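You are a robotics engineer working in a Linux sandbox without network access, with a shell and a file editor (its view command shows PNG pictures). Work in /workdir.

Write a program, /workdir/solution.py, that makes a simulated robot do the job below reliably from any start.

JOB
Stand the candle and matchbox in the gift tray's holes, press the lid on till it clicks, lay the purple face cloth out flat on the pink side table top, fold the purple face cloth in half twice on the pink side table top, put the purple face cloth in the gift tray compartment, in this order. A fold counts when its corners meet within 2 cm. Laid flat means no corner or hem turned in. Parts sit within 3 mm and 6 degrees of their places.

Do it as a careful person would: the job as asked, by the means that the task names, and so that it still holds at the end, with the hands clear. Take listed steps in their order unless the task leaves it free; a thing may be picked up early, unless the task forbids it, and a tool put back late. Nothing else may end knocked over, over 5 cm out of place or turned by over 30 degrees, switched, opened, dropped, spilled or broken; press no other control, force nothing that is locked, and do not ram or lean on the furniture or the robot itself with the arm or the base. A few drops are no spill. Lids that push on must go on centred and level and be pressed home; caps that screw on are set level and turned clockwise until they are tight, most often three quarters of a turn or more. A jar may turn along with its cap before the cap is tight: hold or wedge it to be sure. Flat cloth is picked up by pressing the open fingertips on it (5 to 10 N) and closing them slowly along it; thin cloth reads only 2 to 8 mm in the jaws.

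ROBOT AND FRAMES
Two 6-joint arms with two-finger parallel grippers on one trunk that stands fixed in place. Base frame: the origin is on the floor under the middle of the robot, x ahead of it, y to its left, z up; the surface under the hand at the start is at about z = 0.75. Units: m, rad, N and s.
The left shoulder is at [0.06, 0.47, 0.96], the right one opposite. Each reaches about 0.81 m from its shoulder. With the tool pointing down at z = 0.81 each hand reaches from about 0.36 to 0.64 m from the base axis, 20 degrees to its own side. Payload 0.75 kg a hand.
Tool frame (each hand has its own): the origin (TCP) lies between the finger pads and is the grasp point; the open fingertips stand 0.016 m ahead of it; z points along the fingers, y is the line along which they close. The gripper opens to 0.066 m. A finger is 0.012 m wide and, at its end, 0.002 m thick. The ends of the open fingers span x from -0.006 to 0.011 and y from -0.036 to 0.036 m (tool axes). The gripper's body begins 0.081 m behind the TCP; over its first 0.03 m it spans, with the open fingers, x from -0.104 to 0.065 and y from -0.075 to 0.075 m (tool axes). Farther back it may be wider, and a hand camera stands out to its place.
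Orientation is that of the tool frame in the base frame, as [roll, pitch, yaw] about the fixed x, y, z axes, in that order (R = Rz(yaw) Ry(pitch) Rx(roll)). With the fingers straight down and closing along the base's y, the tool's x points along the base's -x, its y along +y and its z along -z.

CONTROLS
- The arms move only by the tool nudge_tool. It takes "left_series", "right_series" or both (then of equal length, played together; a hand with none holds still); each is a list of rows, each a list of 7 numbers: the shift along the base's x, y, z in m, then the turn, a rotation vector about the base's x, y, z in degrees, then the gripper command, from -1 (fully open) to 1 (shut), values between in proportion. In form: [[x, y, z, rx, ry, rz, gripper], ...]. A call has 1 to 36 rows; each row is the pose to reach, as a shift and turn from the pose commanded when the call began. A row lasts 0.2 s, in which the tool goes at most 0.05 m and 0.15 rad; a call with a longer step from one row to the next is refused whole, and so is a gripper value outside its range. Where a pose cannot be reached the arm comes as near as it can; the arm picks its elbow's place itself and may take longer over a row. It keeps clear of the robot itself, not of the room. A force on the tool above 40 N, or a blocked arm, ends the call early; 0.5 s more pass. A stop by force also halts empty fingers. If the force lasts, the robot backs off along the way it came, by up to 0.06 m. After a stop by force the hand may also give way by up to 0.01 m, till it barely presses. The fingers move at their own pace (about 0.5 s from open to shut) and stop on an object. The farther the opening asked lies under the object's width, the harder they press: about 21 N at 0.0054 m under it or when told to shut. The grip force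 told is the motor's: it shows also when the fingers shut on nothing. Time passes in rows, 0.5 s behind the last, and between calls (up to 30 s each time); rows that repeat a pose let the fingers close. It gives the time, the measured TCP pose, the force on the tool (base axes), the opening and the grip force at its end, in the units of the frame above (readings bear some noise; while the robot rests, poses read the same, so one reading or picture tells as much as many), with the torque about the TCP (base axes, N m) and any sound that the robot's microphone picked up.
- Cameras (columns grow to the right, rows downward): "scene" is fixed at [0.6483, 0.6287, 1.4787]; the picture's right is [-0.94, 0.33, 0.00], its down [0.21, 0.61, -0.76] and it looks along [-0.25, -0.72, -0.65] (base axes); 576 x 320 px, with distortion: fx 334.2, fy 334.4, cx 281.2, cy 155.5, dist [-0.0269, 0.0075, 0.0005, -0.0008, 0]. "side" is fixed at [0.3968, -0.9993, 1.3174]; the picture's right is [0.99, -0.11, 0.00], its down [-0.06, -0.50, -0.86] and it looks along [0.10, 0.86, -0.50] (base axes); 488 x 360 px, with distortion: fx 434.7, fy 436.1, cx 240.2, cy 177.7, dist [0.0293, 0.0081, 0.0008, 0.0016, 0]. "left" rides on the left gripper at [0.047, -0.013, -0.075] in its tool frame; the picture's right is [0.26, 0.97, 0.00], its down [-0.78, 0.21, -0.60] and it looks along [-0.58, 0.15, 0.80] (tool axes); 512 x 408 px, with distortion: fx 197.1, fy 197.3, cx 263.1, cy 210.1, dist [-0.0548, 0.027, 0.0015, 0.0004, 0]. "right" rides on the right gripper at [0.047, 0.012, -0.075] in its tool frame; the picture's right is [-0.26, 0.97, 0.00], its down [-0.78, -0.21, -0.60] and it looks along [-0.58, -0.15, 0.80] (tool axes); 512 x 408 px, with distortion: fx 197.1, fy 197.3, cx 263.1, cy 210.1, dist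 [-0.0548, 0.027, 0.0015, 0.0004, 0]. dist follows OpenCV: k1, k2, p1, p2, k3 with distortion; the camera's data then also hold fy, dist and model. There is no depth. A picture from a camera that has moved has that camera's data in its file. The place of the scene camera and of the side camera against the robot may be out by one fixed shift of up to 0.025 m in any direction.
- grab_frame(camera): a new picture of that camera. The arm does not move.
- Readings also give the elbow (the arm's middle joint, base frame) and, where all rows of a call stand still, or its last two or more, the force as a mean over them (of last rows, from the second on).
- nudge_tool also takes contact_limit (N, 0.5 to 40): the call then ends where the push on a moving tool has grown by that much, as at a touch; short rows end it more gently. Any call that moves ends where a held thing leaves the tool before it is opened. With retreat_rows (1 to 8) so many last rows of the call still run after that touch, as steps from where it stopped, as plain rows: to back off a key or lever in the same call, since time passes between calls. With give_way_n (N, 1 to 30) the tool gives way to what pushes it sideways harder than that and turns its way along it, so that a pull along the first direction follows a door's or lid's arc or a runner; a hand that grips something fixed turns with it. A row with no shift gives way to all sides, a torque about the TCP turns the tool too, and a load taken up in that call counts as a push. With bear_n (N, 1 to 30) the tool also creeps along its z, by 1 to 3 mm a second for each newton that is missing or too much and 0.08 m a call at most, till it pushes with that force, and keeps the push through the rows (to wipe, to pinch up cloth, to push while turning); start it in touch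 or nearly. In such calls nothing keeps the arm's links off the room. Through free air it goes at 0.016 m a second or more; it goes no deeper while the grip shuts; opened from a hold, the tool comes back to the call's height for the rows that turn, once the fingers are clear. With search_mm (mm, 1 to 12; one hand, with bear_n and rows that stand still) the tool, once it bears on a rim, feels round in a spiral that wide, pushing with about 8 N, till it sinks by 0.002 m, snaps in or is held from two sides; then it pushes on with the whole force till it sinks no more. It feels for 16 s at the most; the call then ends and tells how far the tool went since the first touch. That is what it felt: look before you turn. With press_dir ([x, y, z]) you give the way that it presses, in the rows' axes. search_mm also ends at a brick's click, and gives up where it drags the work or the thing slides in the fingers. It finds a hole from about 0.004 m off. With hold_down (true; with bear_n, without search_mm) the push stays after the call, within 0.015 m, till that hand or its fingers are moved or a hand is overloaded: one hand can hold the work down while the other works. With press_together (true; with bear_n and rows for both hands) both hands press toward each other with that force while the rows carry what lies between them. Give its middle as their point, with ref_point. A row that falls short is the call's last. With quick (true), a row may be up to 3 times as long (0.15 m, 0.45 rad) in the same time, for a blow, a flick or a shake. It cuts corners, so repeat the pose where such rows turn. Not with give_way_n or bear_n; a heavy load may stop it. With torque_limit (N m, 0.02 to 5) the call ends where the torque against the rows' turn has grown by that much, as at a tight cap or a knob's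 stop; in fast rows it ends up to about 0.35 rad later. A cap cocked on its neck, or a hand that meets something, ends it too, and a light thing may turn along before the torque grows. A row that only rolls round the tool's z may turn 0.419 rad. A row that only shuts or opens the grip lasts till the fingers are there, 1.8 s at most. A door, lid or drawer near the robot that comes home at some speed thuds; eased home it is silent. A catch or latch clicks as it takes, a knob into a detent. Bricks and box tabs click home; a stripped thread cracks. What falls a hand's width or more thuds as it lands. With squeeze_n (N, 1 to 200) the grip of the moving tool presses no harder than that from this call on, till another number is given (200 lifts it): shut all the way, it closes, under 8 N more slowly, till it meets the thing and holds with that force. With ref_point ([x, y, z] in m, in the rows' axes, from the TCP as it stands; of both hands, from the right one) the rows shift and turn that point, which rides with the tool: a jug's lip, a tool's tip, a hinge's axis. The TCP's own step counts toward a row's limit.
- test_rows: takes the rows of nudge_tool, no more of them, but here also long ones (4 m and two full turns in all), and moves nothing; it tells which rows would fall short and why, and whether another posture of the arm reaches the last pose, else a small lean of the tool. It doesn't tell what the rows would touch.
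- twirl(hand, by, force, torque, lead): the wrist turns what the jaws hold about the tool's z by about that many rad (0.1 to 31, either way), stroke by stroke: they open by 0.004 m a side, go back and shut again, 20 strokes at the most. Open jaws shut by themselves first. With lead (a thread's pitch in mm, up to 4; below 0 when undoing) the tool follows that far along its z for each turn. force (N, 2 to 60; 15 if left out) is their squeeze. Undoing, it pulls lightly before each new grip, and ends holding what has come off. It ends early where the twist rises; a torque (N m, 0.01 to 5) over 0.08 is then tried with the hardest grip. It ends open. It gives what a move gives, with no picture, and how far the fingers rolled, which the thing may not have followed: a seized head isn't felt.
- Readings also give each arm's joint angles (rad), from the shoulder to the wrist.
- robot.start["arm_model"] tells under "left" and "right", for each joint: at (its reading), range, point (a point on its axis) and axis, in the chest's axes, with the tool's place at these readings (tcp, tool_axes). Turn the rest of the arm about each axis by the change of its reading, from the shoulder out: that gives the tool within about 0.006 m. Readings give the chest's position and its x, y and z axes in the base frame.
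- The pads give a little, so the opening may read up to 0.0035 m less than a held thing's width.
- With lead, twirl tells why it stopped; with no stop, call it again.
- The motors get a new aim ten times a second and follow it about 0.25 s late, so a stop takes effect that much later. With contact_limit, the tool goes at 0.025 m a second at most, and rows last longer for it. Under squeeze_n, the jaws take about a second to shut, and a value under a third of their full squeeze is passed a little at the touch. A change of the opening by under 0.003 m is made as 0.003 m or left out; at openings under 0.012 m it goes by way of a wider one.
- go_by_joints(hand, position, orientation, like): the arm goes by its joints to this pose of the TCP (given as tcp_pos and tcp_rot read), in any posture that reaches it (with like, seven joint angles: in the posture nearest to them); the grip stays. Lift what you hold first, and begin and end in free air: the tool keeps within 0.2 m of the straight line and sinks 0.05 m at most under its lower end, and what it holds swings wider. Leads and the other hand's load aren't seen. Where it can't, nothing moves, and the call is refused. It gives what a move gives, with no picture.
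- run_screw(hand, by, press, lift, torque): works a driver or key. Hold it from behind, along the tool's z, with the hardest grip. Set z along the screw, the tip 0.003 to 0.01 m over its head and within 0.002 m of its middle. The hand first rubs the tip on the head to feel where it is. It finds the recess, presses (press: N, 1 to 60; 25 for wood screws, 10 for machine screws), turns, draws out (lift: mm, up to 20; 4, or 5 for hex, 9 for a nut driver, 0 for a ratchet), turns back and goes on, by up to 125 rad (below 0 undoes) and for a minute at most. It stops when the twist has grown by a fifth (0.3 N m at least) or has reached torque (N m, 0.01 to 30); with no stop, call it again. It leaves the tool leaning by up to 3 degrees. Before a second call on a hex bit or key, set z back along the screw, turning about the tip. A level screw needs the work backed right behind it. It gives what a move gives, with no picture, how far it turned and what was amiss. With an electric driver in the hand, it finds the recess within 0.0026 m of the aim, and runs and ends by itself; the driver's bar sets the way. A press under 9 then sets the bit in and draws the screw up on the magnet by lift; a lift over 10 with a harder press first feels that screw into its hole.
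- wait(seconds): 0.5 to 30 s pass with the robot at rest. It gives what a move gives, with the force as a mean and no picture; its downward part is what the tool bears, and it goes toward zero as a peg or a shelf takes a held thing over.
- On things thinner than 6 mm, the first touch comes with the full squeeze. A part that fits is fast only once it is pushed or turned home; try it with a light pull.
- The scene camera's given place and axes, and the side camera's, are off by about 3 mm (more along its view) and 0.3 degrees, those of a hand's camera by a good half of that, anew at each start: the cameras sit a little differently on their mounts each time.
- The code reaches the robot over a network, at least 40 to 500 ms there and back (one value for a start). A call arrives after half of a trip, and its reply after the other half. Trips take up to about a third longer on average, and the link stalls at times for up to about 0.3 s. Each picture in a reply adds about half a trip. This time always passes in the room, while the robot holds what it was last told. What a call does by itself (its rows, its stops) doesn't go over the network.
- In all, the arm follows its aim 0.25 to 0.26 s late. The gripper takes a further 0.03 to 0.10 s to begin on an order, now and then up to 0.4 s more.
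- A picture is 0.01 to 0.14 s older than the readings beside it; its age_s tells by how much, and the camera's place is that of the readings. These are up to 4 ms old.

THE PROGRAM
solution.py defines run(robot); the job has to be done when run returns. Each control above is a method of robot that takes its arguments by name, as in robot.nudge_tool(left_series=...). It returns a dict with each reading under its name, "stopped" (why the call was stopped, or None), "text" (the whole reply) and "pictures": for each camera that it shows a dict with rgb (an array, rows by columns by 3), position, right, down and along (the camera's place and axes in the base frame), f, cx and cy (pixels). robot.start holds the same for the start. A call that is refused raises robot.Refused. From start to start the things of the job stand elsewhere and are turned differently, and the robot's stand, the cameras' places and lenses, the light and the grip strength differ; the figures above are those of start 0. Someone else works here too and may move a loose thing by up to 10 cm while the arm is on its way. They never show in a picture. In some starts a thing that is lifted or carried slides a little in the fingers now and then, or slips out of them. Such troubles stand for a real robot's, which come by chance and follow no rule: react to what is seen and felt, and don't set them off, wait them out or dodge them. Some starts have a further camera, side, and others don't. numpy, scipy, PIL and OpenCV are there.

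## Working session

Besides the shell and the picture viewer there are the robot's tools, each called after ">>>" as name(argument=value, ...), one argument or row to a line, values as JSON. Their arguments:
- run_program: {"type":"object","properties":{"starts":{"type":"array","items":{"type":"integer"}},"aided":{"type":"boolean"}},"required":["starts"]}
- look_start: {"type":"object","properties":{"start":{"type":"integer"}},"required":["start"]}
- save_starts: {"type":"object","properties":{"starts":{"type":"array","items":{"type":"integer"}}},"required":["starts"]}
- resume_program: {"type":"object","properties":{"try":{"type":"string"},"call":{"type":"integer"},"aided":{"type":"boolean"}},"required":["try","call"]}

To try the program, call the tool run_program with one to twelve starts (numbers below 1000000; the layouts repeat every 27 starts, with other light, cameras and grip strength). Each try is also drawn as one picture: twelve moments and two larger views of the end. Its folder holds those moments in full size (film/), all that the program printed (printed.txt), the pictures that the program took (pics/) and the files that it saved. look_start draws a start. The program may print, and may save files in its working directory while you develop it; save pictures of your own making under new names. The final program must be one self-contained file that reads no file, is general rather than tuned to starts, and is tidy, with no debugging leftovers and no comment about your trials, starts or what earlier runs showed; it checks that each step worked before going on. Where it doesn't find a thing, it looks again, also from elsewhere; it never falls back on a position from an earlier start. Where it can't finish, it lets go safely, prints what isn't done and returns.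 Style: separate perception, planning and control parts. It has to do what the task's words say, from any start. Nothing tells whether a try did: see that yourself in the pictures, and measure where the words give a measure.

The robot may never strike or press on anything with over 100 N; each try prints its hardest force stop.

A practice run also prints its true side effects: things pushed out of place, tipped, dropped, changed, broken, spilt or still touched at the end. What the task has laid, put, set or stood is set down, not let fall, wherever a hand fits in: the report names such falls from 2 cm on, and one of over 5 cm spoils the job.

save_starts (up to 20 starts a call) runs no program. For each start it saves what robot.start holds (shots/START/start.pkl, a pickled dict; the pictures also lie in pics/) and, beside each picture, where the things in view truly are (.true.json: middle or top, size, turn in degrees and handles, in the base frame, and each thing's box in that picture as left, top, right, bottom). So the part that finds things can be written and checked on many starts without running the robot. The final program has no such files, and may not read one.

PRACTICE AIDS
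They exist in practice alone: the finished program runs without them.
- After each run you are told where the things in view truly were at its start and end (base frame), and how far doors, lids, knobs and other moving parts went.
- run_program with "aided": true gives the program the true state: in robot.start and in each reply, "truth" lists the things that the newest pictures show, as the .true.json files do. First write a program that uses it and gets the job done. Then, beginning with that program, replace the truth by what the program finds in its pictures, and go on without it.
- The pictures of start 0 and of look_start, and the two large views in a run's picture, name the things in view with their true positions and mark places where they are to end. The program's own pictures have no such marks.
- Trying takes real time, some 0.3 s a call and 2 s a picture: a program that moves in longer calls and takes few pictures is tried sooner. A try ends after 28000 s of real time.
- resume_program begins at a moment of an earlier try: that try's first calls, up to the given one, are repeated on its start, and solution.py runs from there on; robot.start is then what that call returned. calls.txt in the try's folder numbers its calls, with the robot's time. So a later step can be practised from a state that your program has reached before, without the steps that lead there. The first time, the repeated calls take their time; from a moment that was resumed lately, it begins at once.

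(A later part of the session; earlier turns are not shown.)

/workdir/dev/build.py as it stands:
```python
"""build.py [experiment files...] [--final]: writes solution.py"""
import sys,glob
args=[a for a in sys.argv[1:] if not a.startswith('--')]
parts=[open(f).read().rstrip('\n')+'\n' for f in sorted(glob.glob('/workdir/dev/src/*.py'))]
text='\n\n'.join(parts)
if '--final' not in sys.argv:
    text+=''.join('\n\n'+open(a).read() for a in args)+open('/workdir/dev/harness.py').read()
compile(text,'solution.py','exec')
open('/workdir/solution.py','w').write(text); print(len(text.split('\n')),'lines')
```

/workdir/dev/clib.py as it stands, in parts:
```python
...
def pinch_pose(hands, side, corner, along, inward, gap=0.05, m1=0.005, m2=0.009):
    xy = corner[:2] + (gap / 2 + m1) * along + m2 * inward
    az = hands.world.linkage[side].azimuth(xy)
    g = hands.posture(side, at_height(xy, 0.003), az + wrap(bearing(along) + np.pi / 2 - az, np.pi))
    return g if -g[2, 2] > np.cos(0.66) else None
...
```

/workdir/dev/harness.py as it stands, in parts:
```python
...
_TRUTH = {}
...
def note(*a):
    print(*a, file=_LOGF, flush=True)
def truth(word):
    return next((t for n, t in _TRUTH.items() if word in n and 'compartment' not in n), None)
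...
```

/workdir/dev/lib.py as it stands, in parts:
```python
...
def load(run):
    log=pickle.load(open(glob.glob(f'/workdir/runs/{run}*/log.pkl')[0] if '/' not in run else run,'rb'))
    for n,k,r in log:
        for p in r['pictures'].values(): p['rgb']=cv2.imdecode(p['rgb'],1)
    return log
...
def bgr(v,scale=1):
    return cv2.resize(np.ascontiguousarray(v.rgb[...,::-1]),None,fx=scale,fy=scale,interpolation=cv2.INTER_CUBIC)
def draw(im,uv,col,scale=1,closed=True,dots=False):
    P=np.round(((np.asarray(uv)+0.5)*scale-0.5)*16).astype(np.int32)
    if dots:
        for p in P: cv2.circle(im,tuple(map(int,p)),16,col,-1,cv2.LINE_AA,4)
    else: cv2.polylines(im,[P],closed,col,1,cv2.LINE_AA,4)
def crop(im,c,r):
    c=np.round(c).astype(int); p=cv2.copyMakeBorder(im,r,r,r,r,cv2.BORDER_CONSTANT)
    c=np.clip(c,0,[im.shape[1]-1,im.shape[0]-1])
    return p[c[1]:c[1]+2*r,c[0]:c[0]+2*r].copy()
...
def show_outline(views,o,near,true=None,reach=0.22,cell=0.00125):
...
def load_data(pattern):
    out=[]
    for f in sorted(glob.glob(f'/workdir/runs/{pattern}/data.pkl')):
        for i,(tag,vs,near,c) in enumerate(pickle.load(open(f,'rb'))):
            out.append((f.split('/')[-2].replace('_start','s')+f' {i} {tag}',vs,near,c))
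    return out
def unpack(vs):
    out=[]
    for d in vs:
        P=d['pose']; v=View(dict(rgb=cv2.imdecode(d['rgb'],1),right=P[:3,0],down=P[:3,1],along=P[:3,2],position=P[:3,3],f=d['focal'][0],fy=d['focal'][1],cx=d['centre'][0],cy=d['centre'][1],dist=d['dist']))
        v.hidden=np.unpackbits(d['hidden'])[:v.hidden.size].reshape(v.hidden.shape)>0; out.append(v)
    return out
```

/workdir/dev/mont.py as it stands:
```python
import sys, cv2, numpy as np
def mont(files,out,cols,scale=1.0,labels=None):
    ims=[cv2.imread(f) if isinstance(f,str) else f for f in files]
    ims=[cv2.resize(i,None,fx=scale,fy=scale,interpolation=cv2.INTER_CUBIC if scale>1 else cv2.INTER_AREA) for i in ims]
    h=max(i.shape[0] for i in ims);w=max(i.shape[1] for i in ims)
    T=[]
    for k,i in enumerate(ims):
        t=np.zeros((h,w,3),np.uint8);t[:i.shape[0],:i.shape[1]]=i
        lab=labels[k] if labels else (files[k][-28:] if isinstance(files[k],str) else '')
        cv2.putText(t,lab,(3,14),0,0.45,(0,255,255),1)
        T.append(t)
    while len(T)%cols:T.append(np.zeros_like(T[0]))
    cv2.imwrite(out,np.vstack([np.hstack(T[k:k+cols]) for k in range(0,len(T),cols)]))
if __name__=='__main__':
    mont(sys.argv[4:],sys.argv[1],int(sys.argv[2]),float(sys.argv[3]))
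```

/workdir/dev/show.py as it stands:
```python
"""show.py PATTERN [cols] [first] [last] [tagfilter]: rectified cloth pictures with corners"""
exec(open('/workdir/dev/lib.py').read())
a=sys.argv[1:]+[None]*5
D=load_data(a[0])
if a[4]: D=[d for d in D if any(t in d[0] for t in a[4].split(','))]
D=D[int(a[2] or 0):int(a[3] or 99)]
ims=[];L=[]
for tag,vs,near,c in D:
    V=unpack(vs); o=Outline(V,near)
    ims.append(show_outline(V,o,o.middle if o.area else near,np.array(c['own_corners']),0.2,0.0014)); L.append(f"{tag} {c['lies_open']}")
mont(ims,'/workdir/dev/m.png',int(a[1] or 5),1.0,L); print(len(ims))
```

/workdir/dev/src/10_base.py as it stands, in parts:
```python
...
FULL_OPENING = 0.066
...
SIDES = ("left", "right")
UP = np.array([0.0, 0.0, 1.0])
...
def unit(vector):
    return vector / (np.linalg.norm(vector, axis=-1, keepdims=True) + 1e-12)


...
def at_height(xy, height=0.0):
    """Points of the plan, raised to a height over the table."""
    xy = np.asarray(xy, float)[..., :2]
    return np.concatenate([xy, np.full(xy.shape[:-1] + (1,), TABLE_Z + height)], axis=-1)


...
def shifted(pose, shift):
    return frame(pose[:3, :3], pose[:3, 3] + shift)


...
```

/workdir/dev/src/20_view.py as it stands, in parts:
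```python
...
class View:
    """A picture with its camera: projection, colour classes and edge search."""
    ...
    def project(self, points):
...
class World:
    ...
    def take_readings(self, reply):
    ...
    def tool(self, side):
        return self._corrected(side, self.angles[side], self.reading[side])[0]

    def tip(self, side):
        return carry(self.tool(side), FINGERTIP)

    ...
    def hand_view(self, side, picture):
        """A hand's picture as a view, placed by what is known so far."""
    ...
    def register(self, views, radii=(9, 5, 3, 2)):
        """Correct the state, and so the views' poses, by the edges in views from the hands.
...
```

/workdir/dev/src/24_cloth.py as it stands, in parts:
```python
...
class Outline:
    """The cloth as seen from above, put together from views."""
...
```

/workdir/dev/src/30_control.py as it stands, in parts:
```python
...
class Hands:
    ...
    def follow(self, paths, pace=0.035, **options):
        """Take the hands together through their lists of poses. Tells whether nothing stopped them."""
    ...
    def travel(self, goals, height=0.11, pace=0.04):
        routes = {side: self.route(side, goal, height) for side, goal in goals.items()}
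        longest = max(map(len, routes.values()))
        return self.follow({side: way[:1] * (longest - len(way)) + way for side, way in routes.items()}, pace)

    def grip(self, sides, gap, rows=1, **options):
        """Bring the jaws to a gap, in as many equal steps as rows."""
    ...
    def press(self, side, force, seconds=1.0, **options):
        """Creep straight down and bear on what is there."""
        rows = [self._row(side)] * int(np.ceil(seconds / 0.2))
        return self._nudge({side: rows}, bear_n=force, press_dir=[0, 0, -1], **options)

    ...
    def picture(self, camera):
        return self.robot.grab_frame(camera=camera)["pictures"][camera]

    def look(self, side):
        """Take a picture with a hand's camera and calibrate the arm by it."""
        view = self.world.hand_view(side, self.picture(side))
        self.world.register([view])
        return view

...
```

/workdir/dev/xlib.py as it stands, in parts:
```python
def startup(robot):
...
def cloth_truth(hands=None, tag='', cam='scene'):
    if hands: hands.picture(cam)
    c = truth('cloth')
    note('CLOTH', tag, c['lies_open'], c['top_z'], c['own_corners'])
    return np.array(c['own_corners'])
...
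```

>>> run_program(
  starts=[2,7,9,12],
  aided=true,
)

```text
start 2: the program ran to its end; ended at 369 s after 175 calls; force stops 0; side effects: none; picture: runs/011_start2/film.png
truly, at the start (base frame, m): lavender tin candle middle [0.577, -0.106, 0.776], turned 156.0 degrees; teal matchbox middle [0.417, -0.405, 0.768], turned 165.0 degrees; gold tin lid middle [0.588, -0.258, 0.758], turned 160.0 degrees; purple face cloth middle [0.511, -0.474, 0.771], its own corners [[0.517, -0.407, 0.753], [0.452, -0.481, 0.753], [0.551, -0.613, 0.753], [0.572, -0.386, 0.754]], 33% lying open; pink side table top top [0.533, -0.058, 0.75], turned -90.0 degrees; gift tray compartment top [0.412, -0.141, 0.755], turned -90.0 degrees; wooden gift tray middle [0.412, -0.18, 0.762], turned -90.0 degrees; toy frog middle [0.702, 0.053, 0.814], turned -104.0 degrees; toy mouse middle [0.708, 0.104, 0.803], turned -104.0 degrees; toy crab middle [0.698, 0.176, 0.797], turned -98.0 degrees; toy duck middle [0.71, 0.138, 0.792], turned -98.0 degrees; toy lamb middle [0.698, 0.212, 0.796], turned -98.0 degrees; toy owl middle [0.762, 0.051, 0.846], turned -104.0 degrees; toy pig middle [0.761, 0.099, 0.847], turned -104.0 degrees; pink bauble middle [0.655, 0.28, 0.785], turned -90.0 degrees; clear display stand middle [0.734, 0.126, 0.783], turned -90.0 degrees
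truly, at the end (base frame, m): lavender tin candle middle [0.577, -0.106, 0.776], turned 156.0 degrees; teal matchbox middle [0.417, -0.405, 0.768], turned 165.0 degrees; gold tin lid middle [0.588, -0.258, 0.758], turned 160.0 degrees; purple face cloth middle [0.462, 0.102, 0.757], its own corners [[0.514, 0.0, 0.754], [0.534, 0.234, 0.756], [0.303, 0.206, 0.753], [0.437, -0.023, 0.753]], 75% lying open; pink side table top top [0.533, -0.058, 0.75], turned -90.0 degrees; gift tray compartment top [0.408, -0.144, 0.755], turned -89.0 degrees; pink bauble middle [0.655, 0.28, 0.785], turned -90.0 degrees; toy lamb middle [0.698, 0.212, 0.796], turned -98.0 degrees; toy crab middle [0.698, 0.176, 0.797], turned -98.0 degrees; toy duck middle [0.71, 0.138, 0.792], turned -98.0 degrees; boxed eraser middle [0.656, 0.356, 0.782], turned -94.0 degrees; clear craft case lid middle [0.681, 0.341, 0.82], turned to -0.0 degrees (shut 0.0, open 170.0); toy mouse middle [0.708, 0.104, 0.803], turned -104.0 degrees; bright pink case lid middle [0.718, 0.296, 0.847], turned to 0.0 degrees (shut 0.0, open 170.0); clear craft case middle [0.694, 0.341, 0.82], turned -90.0 degrees; bright pink case middle [0.73, 0.296, 0.846], turned -90.0 degrees
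truly, parts that move: pink table drawer slides from 0 (shut) to 210 (open) mm: 0 at the start, 0 to 0 on the way, 0 at the end; clear craft case lid turns from 0 (shut) to 170 (open) degrees: -0 at the start, -0 to -0 on the way, -0 at the end; upper organiser drawer slides from 0 (shut) to 62 (open) mm: 0 at the start, 0 to 0 on the way, 0 at the end; bright pink case lid turns from 0 (shut) to 170 (open) degrees: 0 at the start, 0 to 0 on the way, 0 at the end; pale pink case lid turns from 0 (shut) to 170 (open) degrees: 0 at the start, 0 to 0 on the way, 0 at the end; tweezers leaf turns from 6 (shut) to 0 (open) degrees: -0 at the start, -0 to -0 on the way, -0 at the end
Traceback (most recent call last):
  File "solution.py", line 1159, in run
    _main(spy)
    ~~~~~^^^^^
  File "solution.py", line 1100, in run
    true_flatten(hands, spot)
    ~~~~~~~~~~~~^^^^^^^^^^^^^
  File "solution.py", line 1068, in true_flatten
    raise Unfinished('flatten')
<run_path>.Unfinished: flatten

calls 175 real 777

start 7: the program ran to its end; ended at 393 s after 193 calls; force stops 0; side effects: none; picture: runs/011_start7/film.png
truly, at the start (base frame, m): lavender tin candle middle [0.57, -0.055, 0.776], turned 151.0 degrees; teal matchbox middle [0.449, -0.411, 0.768], turned -36.0 degrees; gold tin lid middle [0.591, -0.218, 0.758], turned 179.0 degrees; purple face cloth middle [0.605, -0.474, 0.771], its own corners [[0.616, -0.397, 0.758], [0.549, -0.474, 0.753], [0.606, -0.617, 0.753], [0.69, -0.402, 0.754]], 34% lying open; pink side table top top [0.533, -0.058, 0.75], turned -90.0 degrees; gift tray compartment top [0.412, -0.141, 0.755], turned -90.0 degrees; curled wax shaving middle [0.413, 0.597, 0.751], turned 50.0 degrees; curled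 wax shaving middle [0.41, 0.611, 0.751], turned 33.0 degrees; curled wax shaving middle [0.415, 0.586, 0.751], turned 45.0 degrees; curled wax shaving middle [0.402, 0.618, 0.751], turned 21.0 degrees; curled wax shaving middle [0.378, 0.615, 0.751], turned 53.0 degrees; curled wax shaving middle [0.421, 0.58, 0.751], turned 47.0 degrees; curled wax shaving middle [0.377, 0.579, 0.751], turned -2.0 degrees; pink glass bead middle [0.444, 0.567, 0.757], turned -50.0 degrees; curled wax shaving middle [0.405, 0.567, 0.751], turned 0.0 degrees; curled wax shaving middle [0.388, 0.568, 0.751], turned 105.0 degrees
truly, at the end (base frame, m): lavender tin candle middle [0.57, -0.055, 0.776], turned 151.0 degrees; teal matchbox middle [0.449, -0.411, 0.768], turned -36.0 degrees; gold tin lid middle [0.591, -0.218, 0.758], turned 179.0 degrees; purple face cloth middle [0.403, 0.106, 0.755], its own corners [[0.515, -0.031, 0.781], [0.556, 0.224, 0.756], [0.281, 0.256, 0.756], [0.314, -0.011, 0.753]], 92% lying open; pink side table top top [0.533, -0.058, 0.75], turned -90.0 degrees; gift tray compartment top [0.415, -0.133, 0.755], turned -90.0 degrees; wooden gift tray middle [0.415, -0.172, 0.762], turned -90.0 degrees; small film bag middle [0.493, 0.506, 0.752]; snow globe middle [0.669, 0.475, 0.894], turned -90.0 degrees; pink table drawer middle [0.427, 0.387, 0.675], slid to 0.0 (shut 0.0, open 0.21); upper organiser drawer middle [0.666, 0.477, 0.816], slid to 0.0 (shut 0.0, open 0.062); boxed eraser middle [0.656, 0.356, 0.782], turned -94.0 degrees; clear craft case lid middle [0.681, 0.341, 0.82], turned to -0.0 degrees (shut 0.0, open 170.0); teal mini stamp middle [0.663, 0.399, 0.782], turned -90.0 degrees; pink bauble middle [0.655, 0.28, 0.785], turned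 -90.0 degrees; clear craft case middle [0.694, 0.341, 0.82], turned -90.0 degrees
truly, parts that move: pink table drawer slides from 0 (shut) to 210 (open) mm: 0 at the start, 0 to 0 on the way, 0 at the end; clear craft case lid turns from 0 (shut) to 170 (open) degrees: -0 at the start, -0 to -0 on the way, -0 at the end; upper organiser drawer slides from 0 (shut) to 62 (open) mm: 0 at the start, 0 to 0 on the way, 0 at the end; bright pink case lid turns from 0 (shut) to 170 (open) degrees: 0 at the start, 0 to 0 on the way, 0 at the end; pale pink case lid turns from 0 (shut) to 170 (open) degrees: 0 at the start, 0 to 0 on the way, 0 at the end; lower organiser drawer slides from 0 (shut) to 62 (open) mm: 0 at the start, 0 to 0 on the way, 0 at the end
Traceback (most recent call last):
  File "solution.py", line 1159, in run
    _main(spy)
    ~~~~~^^^^^
  File "solution.py", line 1100, in run
    true_flatten(hands, spot)
    ~~~~~~~~~~~~^^^^^^^^^^^^^
  File "solution.py", line 1068, in true_flatten
    raise Unfinished('flatten')
<run_path>.Unfinished: flatten

calls 193 real 801

start 9: the program ran to its end; ended at 859 s after 369 calls; force stops 0; side effects: none; picture: runs/011_start9/film.png
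truly, at the start (base frame, m): lavender tin candle middle [0.572, -0.156, 0.776], turned -130.0 degrees; teal matchbox middle [0.58, -0.246, 0.768], turned -173.0 degrees; gold tin lid middle [0.628, -0.32, 0.758], turned -125.0 degrees; purple face cloth middle [0.522, -0.507, 0.772], its own corners [[0.511, -0.437, 0.754], [0.475, -0.531, 0.753], [0.571, -0.641, 0.753], [0.578, -0.413, 0.754]], 33% lying open; pink side table top top [0.533, -0.058, 0.75], turned -90.0 degrees; gift tray compartment top [0.412, -0.141, 0.755], turned -90.0 degrees; wooden gift tray middle [0.412, -0.18, 0.762], turned -90.0 degrees
truly, at the end (base frame, m): lavender tin candle middle [0.572, -0.156, 0.776], turned -130.0 degrees; teal matchbox middle [0.58, -0.246, 0.768], turned -173.0 degrees; gold tin lid middle [0.628, -0.32, 0.758], turned -125.0 degrees; purple face cloth middle [0.525, 0.026, 0.765], its own corners [[0.564, -0.027, 0.753], [0.604, -0.032, 0.772], [0.547, -0.055, 0.762], [0.597, -0.01, 0.753]], 29% lying open; pink side table top top [0.533, -0.058, 0.75], turned -90.0 degrees; gift tray compartment top [0.412, -0.141, 0.755], turned -90.0 degrees; wooden gift tray middle [0.412, -0.18, 0.762], turned -90.0 degrees; toy frog middle [0.702, 0.053, 0.814], turned -104.0 degrees; toy crab middle [0.698, 0.176, 0.797], turned -98.0 degrees; toy mouse middle [0.708, 0.104, 0.803], turned -104.0 degrees; toy lamb middle [0.698, 0.212, 0.796], turned -98.0 degrees; pink bauble middle [0.655, 0.28, 0.785], turned -90.0 degrees; toy duck middle [0.71, 0.138, 0.792], turned -98.0 degrees; toy chick middle [0.762, 0.148, 0.847], turned -104.0 degrees; toy pig middle [0.761, 0.099, 0.847], turned -104.0 degrees; bright pink case lid middle [0.718, 0.296, 0.847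], turned to 0.0 degrees (shut 0.0, open 170.0)
truly, parts that move: clear craft case lid turns from 0 (shut) to 170 (open) degrees: -0 at the start, -0 to -0 on the way, -0 at the end; upper organiser drawer slides from 0 (shut) to 62 (open) mm: 0 at the start, 0 to 0 on the way, 0 at the end; bright pink case lid turns from 0 (shut) to 170 (open) degrees: 0 at the start, 0 to 0 on the way, 0 at the end; pale pink case lid turns from 0 (shut) to 170 (open) degrees: 0 at the start, 0 to 0 on the way, 0 at the end; pink table drawer slides from 0 (shut) to 210 (open) mm: 0 at the start, 0 to 0 on the way, 0 at the end
calls 369 real 1559

start 12: the program ran to its end; ended at 470 s after 242 calls; force stops 1, the hardest at 46 N; side effects: none; picture: runs/011_start12/film.png
truly, at the start (base frame, m): lavender tin candle middle [0.64, -0.086, 0.776], turned -71.0 degrees; teal matchbox middle [0.347, -0.428, 0.768], turned -59.0 degrees; gold tin lid middle [0.588, -0.286, 0.758], turned -105.0 degrees; purple face cloth middle [0.577, -0.506, 0.771], its own corners [[0.577, -0.429, 0.753], [0.525, -0.514, 0.753], [0.612, -0.644, 0.753], [0.648, -0.421, 0.754]], 34% lying open; pink side table top top [0.533, -0.058, 0.75], turned -90.0 degrees; gift tray compartment top [0.412, -0.141, 0.755], turned -90.0 degrees; curled wax shaving middle [0.413, 0.596, 0.751], turned 50.0 degrees; curled wax shaving middle [0.415, 0.586, 0.751], turned 45.0 degrees; pink glass bead middle [0.444, 0.567, 0.757], turned -50.0 degrees; curled wax shaving middle [0.421, 0.58, 0.751], turned 47.0 degrees; curled wax shaving middle [0.41, 0.611, 0.751], turned 33.0 degrees; curled wax shaving middle [0.405, 0.567, 0.751], turned 0.0 degrees; curled wax shaving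 middle [0.388, 0.568, 0.751], turned 105.0 degrees; curled wax shaving middle [0.378, 0.579, 0.751], turned -2.0 degrees; curled wax shaving middle [0.402, 0.618, 0.751], turned 21.0 degrees; curled wax shaving middle [0.379, 0.568, 0.751], turned 81.0 degrees
truly, at the end (base frame, m): lavender tin candle middle [0.64, -0.086, 0.776], turned -71.0 degrees; teal matchbox middle [0.347, -0.428, 0.768], turned -59.0 degrees; gold tin lid middle [0.588, -0.286, 0.758], turned -105.0 degrees; purple face cloth middle [0.434, 0.103, 0.753], its own corners [[0.554, -0.045, 0.756], [0.585, 0.228, 0.756], [0.31, 0.247, 0.754], [0.285, -0.015, 0.767]], 100% lying open; pink side table top top [0.533, -0.058, 0.75], turned -90.0 degrees; gift tray compartment top [0.422, -0.198, 0.755], turned -105.0 degrees; wooden gift tray middle [0.412, -0.236, 0.762], turned -105.0 degrees; toy frog middle [0.702, 0.053, 0.814], turned -104.0 degrees; toy mouse middle [0.708, 0.104, 0.803], turned -104.0 degrees; toy duck middle [0.71, 0.138, 0.792], turned -98.0 degrees; toy crab middle [0.698, 0.176, 0.797], turned -98.0 degrees; pink bauble middle [0.655, 0.28, 0.785], turned -90.0 degrees; toy lamb middle [0.698, 0.212, 0.796], turned -98.0 degrees; clear display stand middle [0.734, 0.126, 0.783], turned -90.0 degrees
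truly, parts that move: clear craft case lid turns from 0 (shut) to 170 (open) degrees: -0 at the start, -0 to -0 on the way, -0 at the end; upper organiser drawer slides from 0 (shut) to 62 (open) mm: 0 at the start, 0 to 0 on the way, 0 at the end; bright pink case lid turns from 0 (shut) to 170 (open) degrees: 0 at the start, 0 to 0 on the way, 0 at the end; pale pink case lid turns from 0 (shut) to 170 (open) degrees: 0 at the start, 0 to 0 on the way, 0 at the end; pink table drawer slides from 0 (shut) to 210 (open) mm: 0 at the start, 0 to 0 on the way, 0 at the end
Traceback (most recent call last):
  File "solution.py", line 1159, in run
    _main(spy)
    ~~~~~^^^^^
  File "solution.py", line 1109, in run
    ok = pinch(hands, H, g, float(gap), 0.05, int(rows), float(force)); w1 = w.opening[H]
  File "solution.py", line 985, in pinch
    w = hands.world; xy = at_height(carry(g, FINGERTIP))
                                    ~~~~~^^^^^^^^^^^^^^
  File "solution.py", line 86, in carry
    return np.asarray(points) @ pose[:3, :3].T + pose[:3, 3]
                                ~~~~^^^^^^^^
TypeError: 'NoneType' object is not subscriptable

calls 242 real 843
```

```bash
cd /workdir; for d in runs/011*; do grep -E "^(STRETCH|CLOTH (held|fold|survey)|PAIR|LOST|RELAY|PINCH)" $d/trace.txt | awk '/^CLOTH survey/{printf "[%s] ",$3;next} /^PINCH/{printf "%s%s ",substr($2,1,1),$NF*1000;next} /^STRETCH/{printf "S%s ",$2;next} /^CLOTH/{print "";print;next} {printf "%s; ",$0}'; echo; done; grep -h ^TRIAL runs/011*/trace.txt | cut -c7- | sort -k1,1n -k2,2n -k3,3n | awk '{printf "%d %d %d r%d f%d: %.1f | ", $1*1000,$2*1000,$3*1000,$4,$5,$6*1000; if(NR%6==0)print ""}'; python3 dev/show.py '011*' 4 0 99 fold
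```

```text
r3.8 [0.32] PAIR 3 0 0.036 0.013; r0 [0.32] PAIR 3 0 0.033 0.012; r6.1 l0 [0.34] PAIR 3 0 0.022 0.021; r3.5 l0 [0.37] PAIR 3 2 0.003 0.072; r8.4 l7 S-1.0 [0.54] PAIR 3 2 0.007 0.001; r8.4 l4.6 S1.0 [0.98] PAIR 0 1 0.001 0.001; r3.8 l3.8 S-1.0 [0.99] l4.3 l4.6 l3.8 l6.1 l4.9 l7.8 l3.8 l10.1 
r3.1 [0.35] PAIR 3 1 0.01 0.006; r7.5 l6.2 S-1.0 [0.49] PAIR 3 2 0.007 0.001; r4.7 l0 [0.49] PAIR 2 1 0.001 0.007; r4.7 l14.3 S1.0 [0.71] RELAY; l5.7 [0.48] PAIR 3 0 0.0 0.068; r7 l0 [0.48] PAIR 3 0 0.009 0.066; r4.7 l0 [0.47] PAIR 0 1 0.008 0.01; r4.2 l11.2 S-1.0 
r3.4 [0.37] RELAY; l6.2 [0.38] PAIR 0 2 0.002 0.007; r7.7 l3 S1.0 [0.48] PAIR 3 2 0.011 0.007; r7.8 l8 S-1.0 [0.49] PAIR 0 1 0.005 0.011; r8.2 l4.7 S-1.0 [0.7] PAIR 0 1 0.012 0.011; r7.4 l4.3 S-1.0 [0.91] PAIR 3 2 0.038 0.008; r7.4 l6.2 S1.0 [0.93] PAIR 0 1 0.025 0.011; r2 
r4.2 [0.35] PAIR 3 1 0.005 0.003; r4.7 l4.4 S-1.0 [0.45] RELAY; l3.4 [0.45] PAIR 2 3 0.004 0.029; r6.2 l3.9 S-1.0 [0.7] PAIR 1 0 0.025 0.006; r6.9 l3.9 S1.0 [0.91] PAIR 2 3 0.004 0.007; r4 l6 S-1.0 [0.9] PAIR 2 3 0.005 0.006; r4.2 l5.1 S-1.0 [0.96] l6.2 l5.6 l4.4 l4.6 l3.6 l4.2 l4.2 l6.2 l5.5 l4.6 [0.98] PAIR 1 2 0.007 0.002; r7.5 l6.8 S-1.0 [0.95] PAIR 0 1 0.005 0.001; r5.7 l3.9 S-1.0 [0.96] l5.3 r3.9 
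CLOTH held 0.47 0.773 [[0.574, -0.018, 0.753], [0.605, 0.249, 0.755], [0.543, 0.237, 0.757], [0.528, 0.022, 0.756]]

CLOTH fold1 0.51 0.785 [[0.566, -0.042, 0.753], [0.604, 0.231, 0.755], [0.543, 0.228, 0.77], [0.599, -0.024, 0.753]]
l8.1 
CLOTH held2 0.22 0.816 [[0.573, -0.037, 0.753], [0.595, -0.008, 0.816], [0.537, -0.012, 0.804], [0.604, -0.016, 0.753]]

CLOTH fold2 0.29 0.798 [[0.564, -0.027, 0.753], [0.604, -0.032, 0.772], [0.547, -0.055, 0.762], [0.597, -0.01, 0.753]]

42 -8 13 r1 f10: 3.6 | 42 6 5 r1 f6: 4.6 | 42 6 5 r1 f6: 4.9 | 42 6 5 r4 f10: 3.8 | 42 6 13 r1 f6: 4.3 | 42 6 13 r4 f6: 4.2 | 
52 -8 13 r4 f6: 4.6 | 52 6 5 r4 f10: 7.8 | 52 6 5 r4 f6: 4.6 | 62 -8 13 r4 f10: 10.1 | 62 6 5 r1 f10: 3.8 | 62 6 5 r1 f10: 6.1 | 
62 6 5 r1 f10: 6.2 | 62 6 5 r4 f10: 4.2 | 62 6 13 r1 f10: 6.2 | 62 6 13 r1 f6: 4.4 | 62 6 13 r4 f10: 5.5 | 62 6 13 r4 f10: 5.6 | 
2
```

```bash
cd /workdir; python3 - <<'EOF'
exec(open('dev/lib.py').read())
D=load_data('011_start9')+load_data('011_start2')[:7]
ims=[];L=[]
for tag,vs,near,c in D[:6]+D[7:]:
    V=unpack(vs); o=Outline(V,near)
    ims.append(show_outline(V,o,[0.44,0.11],np.array(c['own_corners']),0.22,0.0018)); L.append(f"{tag[3:]} {c['lies_open']}")
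mont(ims,'/workdir/dev/m.png',6,1.0,L); print(len(ims))
EOF
grep -n "STOP" runs/011*/trace.txt | grep -v "left the tool" | cut -c1-330; grep -h STRETCH runs/011*/trace.txt | cut -c9-110
```

```text
18
runs/011_start12/trace.txt:53:  #42 t84.7 l n9 [ -5.    9.9 -61.2] g-0.52 -> [0.4443, 0.0295, 0.8266] F[-0.9, 2.9, 1.5] w0.0499 0.2  STOP stopped in row 5 (left hand): the force on the tool passed its limit at 46 N (the readings are from after the stop) (hand on the other arm); the commanded pose is now the measured one stops so
-1.0 [156. 168. 180. 192. 203. 215. 227. 239. 252. 264. 276. 284. 292. 298.] [-1. -2. -1. -2. -2. -1. 
1.0 [150. 161. 173. 184. 195. 205. 211.] [ 2.  6.  8.  6.  6.  8. 13.]
-1.0 [167. 180. 191. 203. 214. 217.] [6. 5. 4. 5. 6. 9.]
-1.0 [149. 161. 174. 185. 197. 210. 223. 233. 244. 257. 269. 281. 291. 298. 306. 312.] [-1. -1. -1. -1
1.0 [152. 165. 177. 188. 199. 208. 212.] [ 7.  7.  7.  6.  8. 11. 14.]
-1.0 [148. 156. 161.] [ 7. 13. 16.]
1.0 [151. 162. 175. 187. 200. 212. 223. 235. 247. 259. 272. 283. 295. 307. 319. 330. 342. 353. 361. 36
-1.0 [ 95. 107. 110.] [ 9. 11. 12.]
-1.0 [152. 163. 175. 184. 188.] [-1. -2. -1.  1.  5.]
-1.0 [152. 164. 177. 187. 191.] [ 8.  7.  6.  9. 16.]
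1.0 [164. 175. 187. 199. 212. 220. 224.] [-2. -2. -1. -1. -2.  3.  5.]
-1.0 [136. 148. 159. 171. 182. 191. 197.] [-1. -0. -2. -1.  1.  2.  6.]
-1.0 [153. 163. 170.] [12. 10. 14.]
1.0 [153. 165. 178. 190. 203. 214. 226. 236. 239.] [ 7.  6.  5.  7.  6.  5.  7.  8. 11.]
-1.0 [160. 172. 184. 195. 205. 209.] [ 9.  8.  7.  7.  9. 13.]
-1.0 [163. 175. 188. 200. 213. 221. 225.] [5. 4. 5. 5. 4. 6. 8.]
-1.0 [153. 165. 178. 190. 199. 203.] [-2. -2. -1. -1.  2.  5.]
-1.0 [153. 165. 177. 188. 200. 207. 214.] [ 3.  3. -1.  2.  0.  4.  6.]
```

View /workdir/dev/m.png

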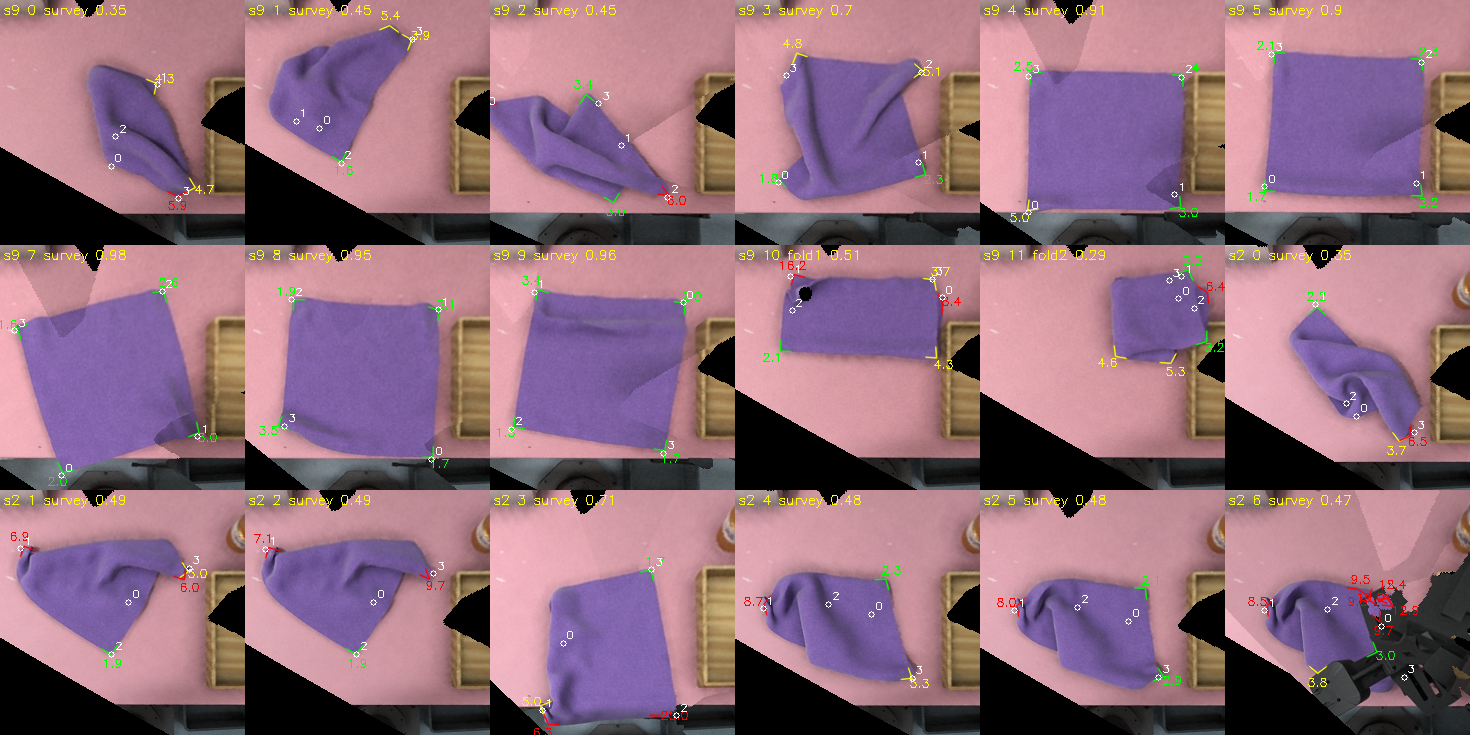

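```bash
cd /workdir; cat >> dev/xlib.py <<'EOF'
class _Replay:
    def __init__(s, log): s.log, s.n, s.start = log, 0, log[0][2]
    def __getattr__(s, name):
        def call(**kw):
            s.n += 1; return s.log[s.n][2]
        return call
def resume(robot, run, n):
    log = _pk.load(open(f'/workdir/runs/{run}/log.pkl', 'rb'))
    for _, _, r in log:
        for p in r['pictures'].values(): p['rgb'] = cv2.imdecode(p['rgb'], 1)
        for t in r.get('truth', []) or []: _TRUTH.setdefault(t['name'], t)
    rp = _Replay(log); w, hands = startup(rp)
    for name, kw, r in log[rp.n + 1:n + 1]:
        for t in r.get('truth', []) or []: _TRUTH[t['name']] = t
        if name == 'nudge_tool':
            w.take_readings(r)
            for s in SIDES:
                if s + '_series' in kw: hands.gap[s] = (1 - kw[s + '_series'][-1][6]) / 2 * FULL_OPENING
        elif kw.get('camera') in SIDES: w.register([w.hand_view(kw['camera'], r['pictures'][kw['camera']])])
    hands.robot = robot; robot.start = log[0][2]
    return w, hands
def snap(hands, cam, tag):
    p = hands.picture(cam); w = hands.world
    SNAPS.append((tag, cam, cv2.imencode('.png', np.ascontiguousarray(p['rgb'][..., ::-1]))[1], View(p).project(np.array([w.tip(s) for s in SIDES])), truth('cloth')))
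    _pk.dump(SNAPS, open('snaps.pkl', 'wb'))
SNAPS = []
EOF
grep -n "^CLOTH survey\|^TRIAL" runs/011_start7/trace.txt | cut -c1-140 | tail -2;  grep -B3 "^CLOTH survey 0.96" runs/011_start9/trace.txt | cut -c1-140; grep -B2 "^CLOTH survey 0.99" runs/011_start12/trace.txt | cut -c1-140;  head -5 runs/011_start9/calls.txt; tail -2 runs/011_start9/calls.txt; python3 - <<'EOF'
exec(open('dev/lib.py').read())
s=pickle.load(open('shots/2/start.pkl','rb')); v=View(s['pictures']['scene'])
cv2.imwrite('dev/m.png',bgr(v,2))
im=bgr(v,2)
for z,col in ((0.13,(0,255,255)),(0.15,(0,255,0))):
    for x in (0.15,0.2):
        draw(im,v.project(at_height(np.c_[np.full(20,x),np.linspace(-0.55,0.55,20)],z)),col,2,False)
cv2.imwrite('dev/m.png',im[:, 400:])
EOF
```

```text
183:CLOTH survey 0.91 0.775 [[0.571, 0.0, 0.775], [0.555, 0.262, 0.755], [0.281, 0.242, 0.753], [0.377, -0.014, 0.753]]
217:CLOTH survey 0.93 0.781 [[0.513, -0.035, 0.781], [0.556, 0.225, 0.756], [0.281, 0.256, 0.756], [0.314, -0.011, 0.753]]
  #173 grab_frame {'camera': 'left'}
  #174 t424.0 l n6 [-99.1  76.6 -56.5] g-1.00 -> [0.3154, 0.2071, 1.0387] F[5.4, -3.8, 2.1] w0.066 0.1   
  #175 grab_frame {'camera': 'left'}
CLOTH survey 0.96 0.772 [[0.283, 0.243, 0.753], [0.37, -0.015, 0.753], [0.579, 0.002, 0.753], [0.556, 0.271, 0.759]]
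--
  #334 grab_frame {'camera': 'left'}
  #335 t770.5 l n6 [-79.2 110.4 -54.9] g-1.00 -> [0.3335, 0.238, 1.0385] F[4.4, -4.1, 2.1] w0.0658 0.1   
  #336 grab_frame {'camera': 'left'}
CLOTH survey 0.96 0.779 [[0.557, -0.017, 0.754], [0.576, 0.251, 0.753], [0.329, 0.292, 0.753], [0.286, 0.018, 0.754]]
  #161 t340.4 l n6 [-92.8  86.1 -56.1] g-1.00 -> [0.3232, 0.217, 1.0325] F[3.4, -3.5, 1.6] w0.0658 0.1   stops so far: 1, the hardest at 46 
  #162 grab_frame {'camera': 'left'}
CLOTH survey 0.99 0.768 [[0.564, -0.025, 0.753], [0.582, 0.249, 0.759], [0.306, 0.27, 0.754], [0.298, -0.002, 0.768]]
1 3.3 s nudge_tool
2 3.8 s grab_frame
3 4.4 s grab_frame
4 8.4 s nudge_tool
5 8.9 s grab_frame
368 858.2 s nudge_tool
369 858.7 s grab_frame
```

View /workdir/dev/m.png

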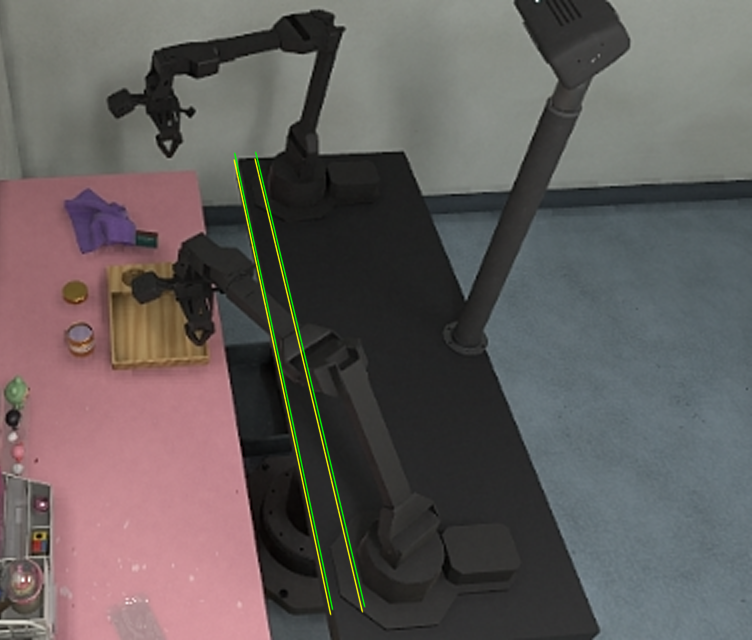

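```bash
cd /workdir; cat > dev/e6.py <<'EOF'
def run(robot):
    w, hands = resume(robot, '011_start12', 162); H = 'left'
    T = np.array(truth('cloth')['own_corners'])[:, :2]
    for k, j, gap, m1, m2 in ((2, 3, 0.05, 0.005, 0.009), (2, 3, 0.05, -0.012, 0.009), (2, 1, 0.05, -0.012, 0.012)):
        T = np.array(truth('cloth')['own_corners'])[:, :2]
        g = pinch_pose(hands, H, T[k], unit(T[j] - T[k]), unit(T[4 - j] - T[k]), gap, m1, m2); hands.gap[H] = gap
        hands.travel({H: shifted(g, UP * 0.035)}, 0.06); hands.look(H)
        hands.follow({H: [shifted(g, UP * 0.012), g]}, 0.008); hands.press(H, 8, 0.8); snap(hands, H, 'down')
        for x in (0.033, 0.016, 0):
            hands.grip([H], x, 1, bear_n=8, press_dir=[0, 0, -1]); snap(hands, H, 'w%.0f' % (w.opening[H] * 1e3))
        hands.follow({H: [shifted(g, UP * 0.06 + np.r_[0.03 * unit(T[1] - T[2]), 0])]}, 0.015); snap(hands, H, 'up w%.1f' % (w.opening[H] * 1e3))
        note('UP', w.tip(H), truth('cloth')['own_corners'][k])
        hands.follow({H: [shifted(g, UP * 0.008)]}, 0.015)
        hands.grip([H], 0.05, 1); snap(hands, H, 'open'); hands.follow({H: [shifted(w.tool(H), UP * 0.05)]}); hands.look(H); cloth_truth()
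EOF
cat > dev/snaps.py <<'EOF'
exec(open('/workdir/dev/lib.py').read())
S=[s for f in sorted(glob.glob(f'/workdir/runs/{sys.argv[1]}/snaps.pkl')) for s in pickle.load(open(f,'rb'))]
ims=[];L=[]
for tag,cam,png,uv,t in S:
    im=cv2.imdecode(png,1)
    if cam in SIDES: im=im[70:290,150:410]
    else: im=cv2.resize(crop(im,uv.mean(0)+[0,10],65),None,fx=2,fy=2,interpolation=cv2.INTER_CUBIC)
    ims.append(np.uint8(255*(im/255.)**0.7));L.append(tag)
mont(ims,'/workdir/dev/m.png',int(sys.argv[2]),1.0,L)
EOF
python3 dev/build.py dev/xlib.py dev/clib.py dev/e6.py
```

```text
1183 lines
```

>>> resume_program(
  try="011_start12",
  call=162,
  aided=true,
)

```text
start 12: the program ran to its end; ended at 410 s after 54 calls; force stops 1, the hardest at 46 N; side effects: none; picture: runs/012_start12/film.png
truly, at the start (base frame, m): lavender tin candle middle [0.64, -0.086, 0.776], turned -71.0 degrees; teal matchbox middle [0.347, -0.428, 0.768], turned -59.0 degrees; gold tin lid middle [0.588, -0.286, 0.758], turned -105.0 degrees; purple face cloth middle [0.577, -0.506, 0.771], its own corners [[0.577, -0.429, 0.753], [0.525, -0.514, 0.753], [0.612, -0.644, 0.753], [0.648, -0.421, 0.754]], 34% lying open; pink side table top top [0.533, -0.058, 0.75], turned -90.0 degrees; gift tray compartment top [0.412, -0.141, 0.755], turned -90.0 degrees; curled wax shaving middle [0.413, 0.596, 0.751], turned 50.0 degrees; curled wax shaving middle [0.415, 0.586, 0.751], turned 45.0 degrees; pink glass bead middle [0.444, 0.567, 0.757], turned -50.0 degrees; curled wax shaving middle [0.421, 0.58, 0.751], turned 47.0 degrees; curled wax shaving middle [0.41, 0.611, 0.751], turned 33.0 degrees; curled wax shaving middle [0.405, 0.567, 0.751], turned 0.0 degrees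; curled wax shaving middle [0.388, 0.568, 0.751], turned 105.0 degrees; curled wax shaving middle [0.378, 0.579, 0.751], turned -2.0 degrees; curled wax shaving middle [0.402, 0.618, 0.751], turned 21.0 degrees; curled wax shaving middle [0.379, 0.568, 0.751], turned 81.0 degrees
truly, at the end (base frame, m): lavender tin candle middle [0.64, -0.086, 0.776], turned -71.0 degrees; teal matchbox middle [0.347, -0.428, 0.768], turned -59.0 degrees; gold tin lid middle [0.588, -0.286, 0.758], turned -105.0 degrees; purple face cloth middle [0.42, 0.153, 0.753], its own corners [[0.539, -0.006, 0.753], [0.568, 0.27, 0.758], [0.304, 0.308, 0.758], [0.271, 0.051, 0.768]], 98% lying open; pink side table top top [0.533, -0.058, 0.75], turned -90.0 degrees; gift tray compartment top [0.422, -0.198, 0.755], turned -105.0 degrees; wooden gift tray middle [0.412, -0.236, 0.762], turned -105.0 degrees; small film bag middle [0.494, 0.506, 0.752]; steel tweezers middle [0.318, 0.592, 0.754], turned 1.0 degrees; pink bauble middle [0.655, 0.28, 0.785], turned -90.0 degrees; boxed eraser middle [0.656, 0.356, 0.782], turned -94.0 degrees; clear craft case lid middle [0.681, 0.341, 0.82], turned to -0.0 degrees (shut 0.0, open 170.0); candle tin middle [0.337, 0.639, 0.763], turned -90.0 degrees; candle tin middle [0.259, 0.638, 0.763], turned -90.0 degrees; clear craft case middle [0.694, 0.341, 0.82], turned -90.0 degrees; toy lamb middle [0.698, 0.212, 0.796], turned -98.0 degrees
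truly, parts that move: clear craft case lid turns from 0 (shut) to 170 (open) degrees: -0 at the start, -0 to -0 on the way, -0 at the end; bright pink case lid turns from 0 (shut) to 170 (open) degrees: 0 at the start, 0 to 0 on the way, 0 at the end; pale pink case lid turns from 0 (shut) to 170 (open) degrees: 0 at the start, 0 to 0 on the way, 0 at the end; upper organiser drawer slides from 0 (shut) to 62 (open) mm: 0 at the start, 0 to 0 on the way, 0 at the end; pink table drawer slides from 0 (shut) to 210 (open) mm: 0 at the start, 0 to 0 on the way, 0 at the end
calls 54 real 118
```

```bash
cd /workdir; ls runs | tail -1; grep -E "^(UP|CLOTH)" runs/012*/trace.txt; python3 dev/snaps.py '012*' 6
```

```text
012_start12
UP [0.3417 0.2404 0.8065] [0.335, 0.25, 0.797]
CLOTH  0.99 0.768 [[0.555, -0.024, 0.753], [0.58, 0.253, 0.758], [0.312, 0.282, 0.755], [0.285, 0.025, 0.768]]
UP [0.3446 0.2693 0.8053] [0.337, 0.272, 0.808]
CLOTH  0.97 0.768 [[0.539, -0.018, 0.753], [0.582, 0.257, 0.758], [0.316, 0.304, 0.759], [0.275, 0.055, 0.768]]
UP [0.3495 0.2879 0.8088] [0.349, 0.298, 0.817]
CLOTH  0.98 0.768 [[0.539, -0.006, 0.753], [0.568, 0.27, 0.758], [0.304, 0.308, 0.758], [0.271, 0.051, 0.768]]
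```

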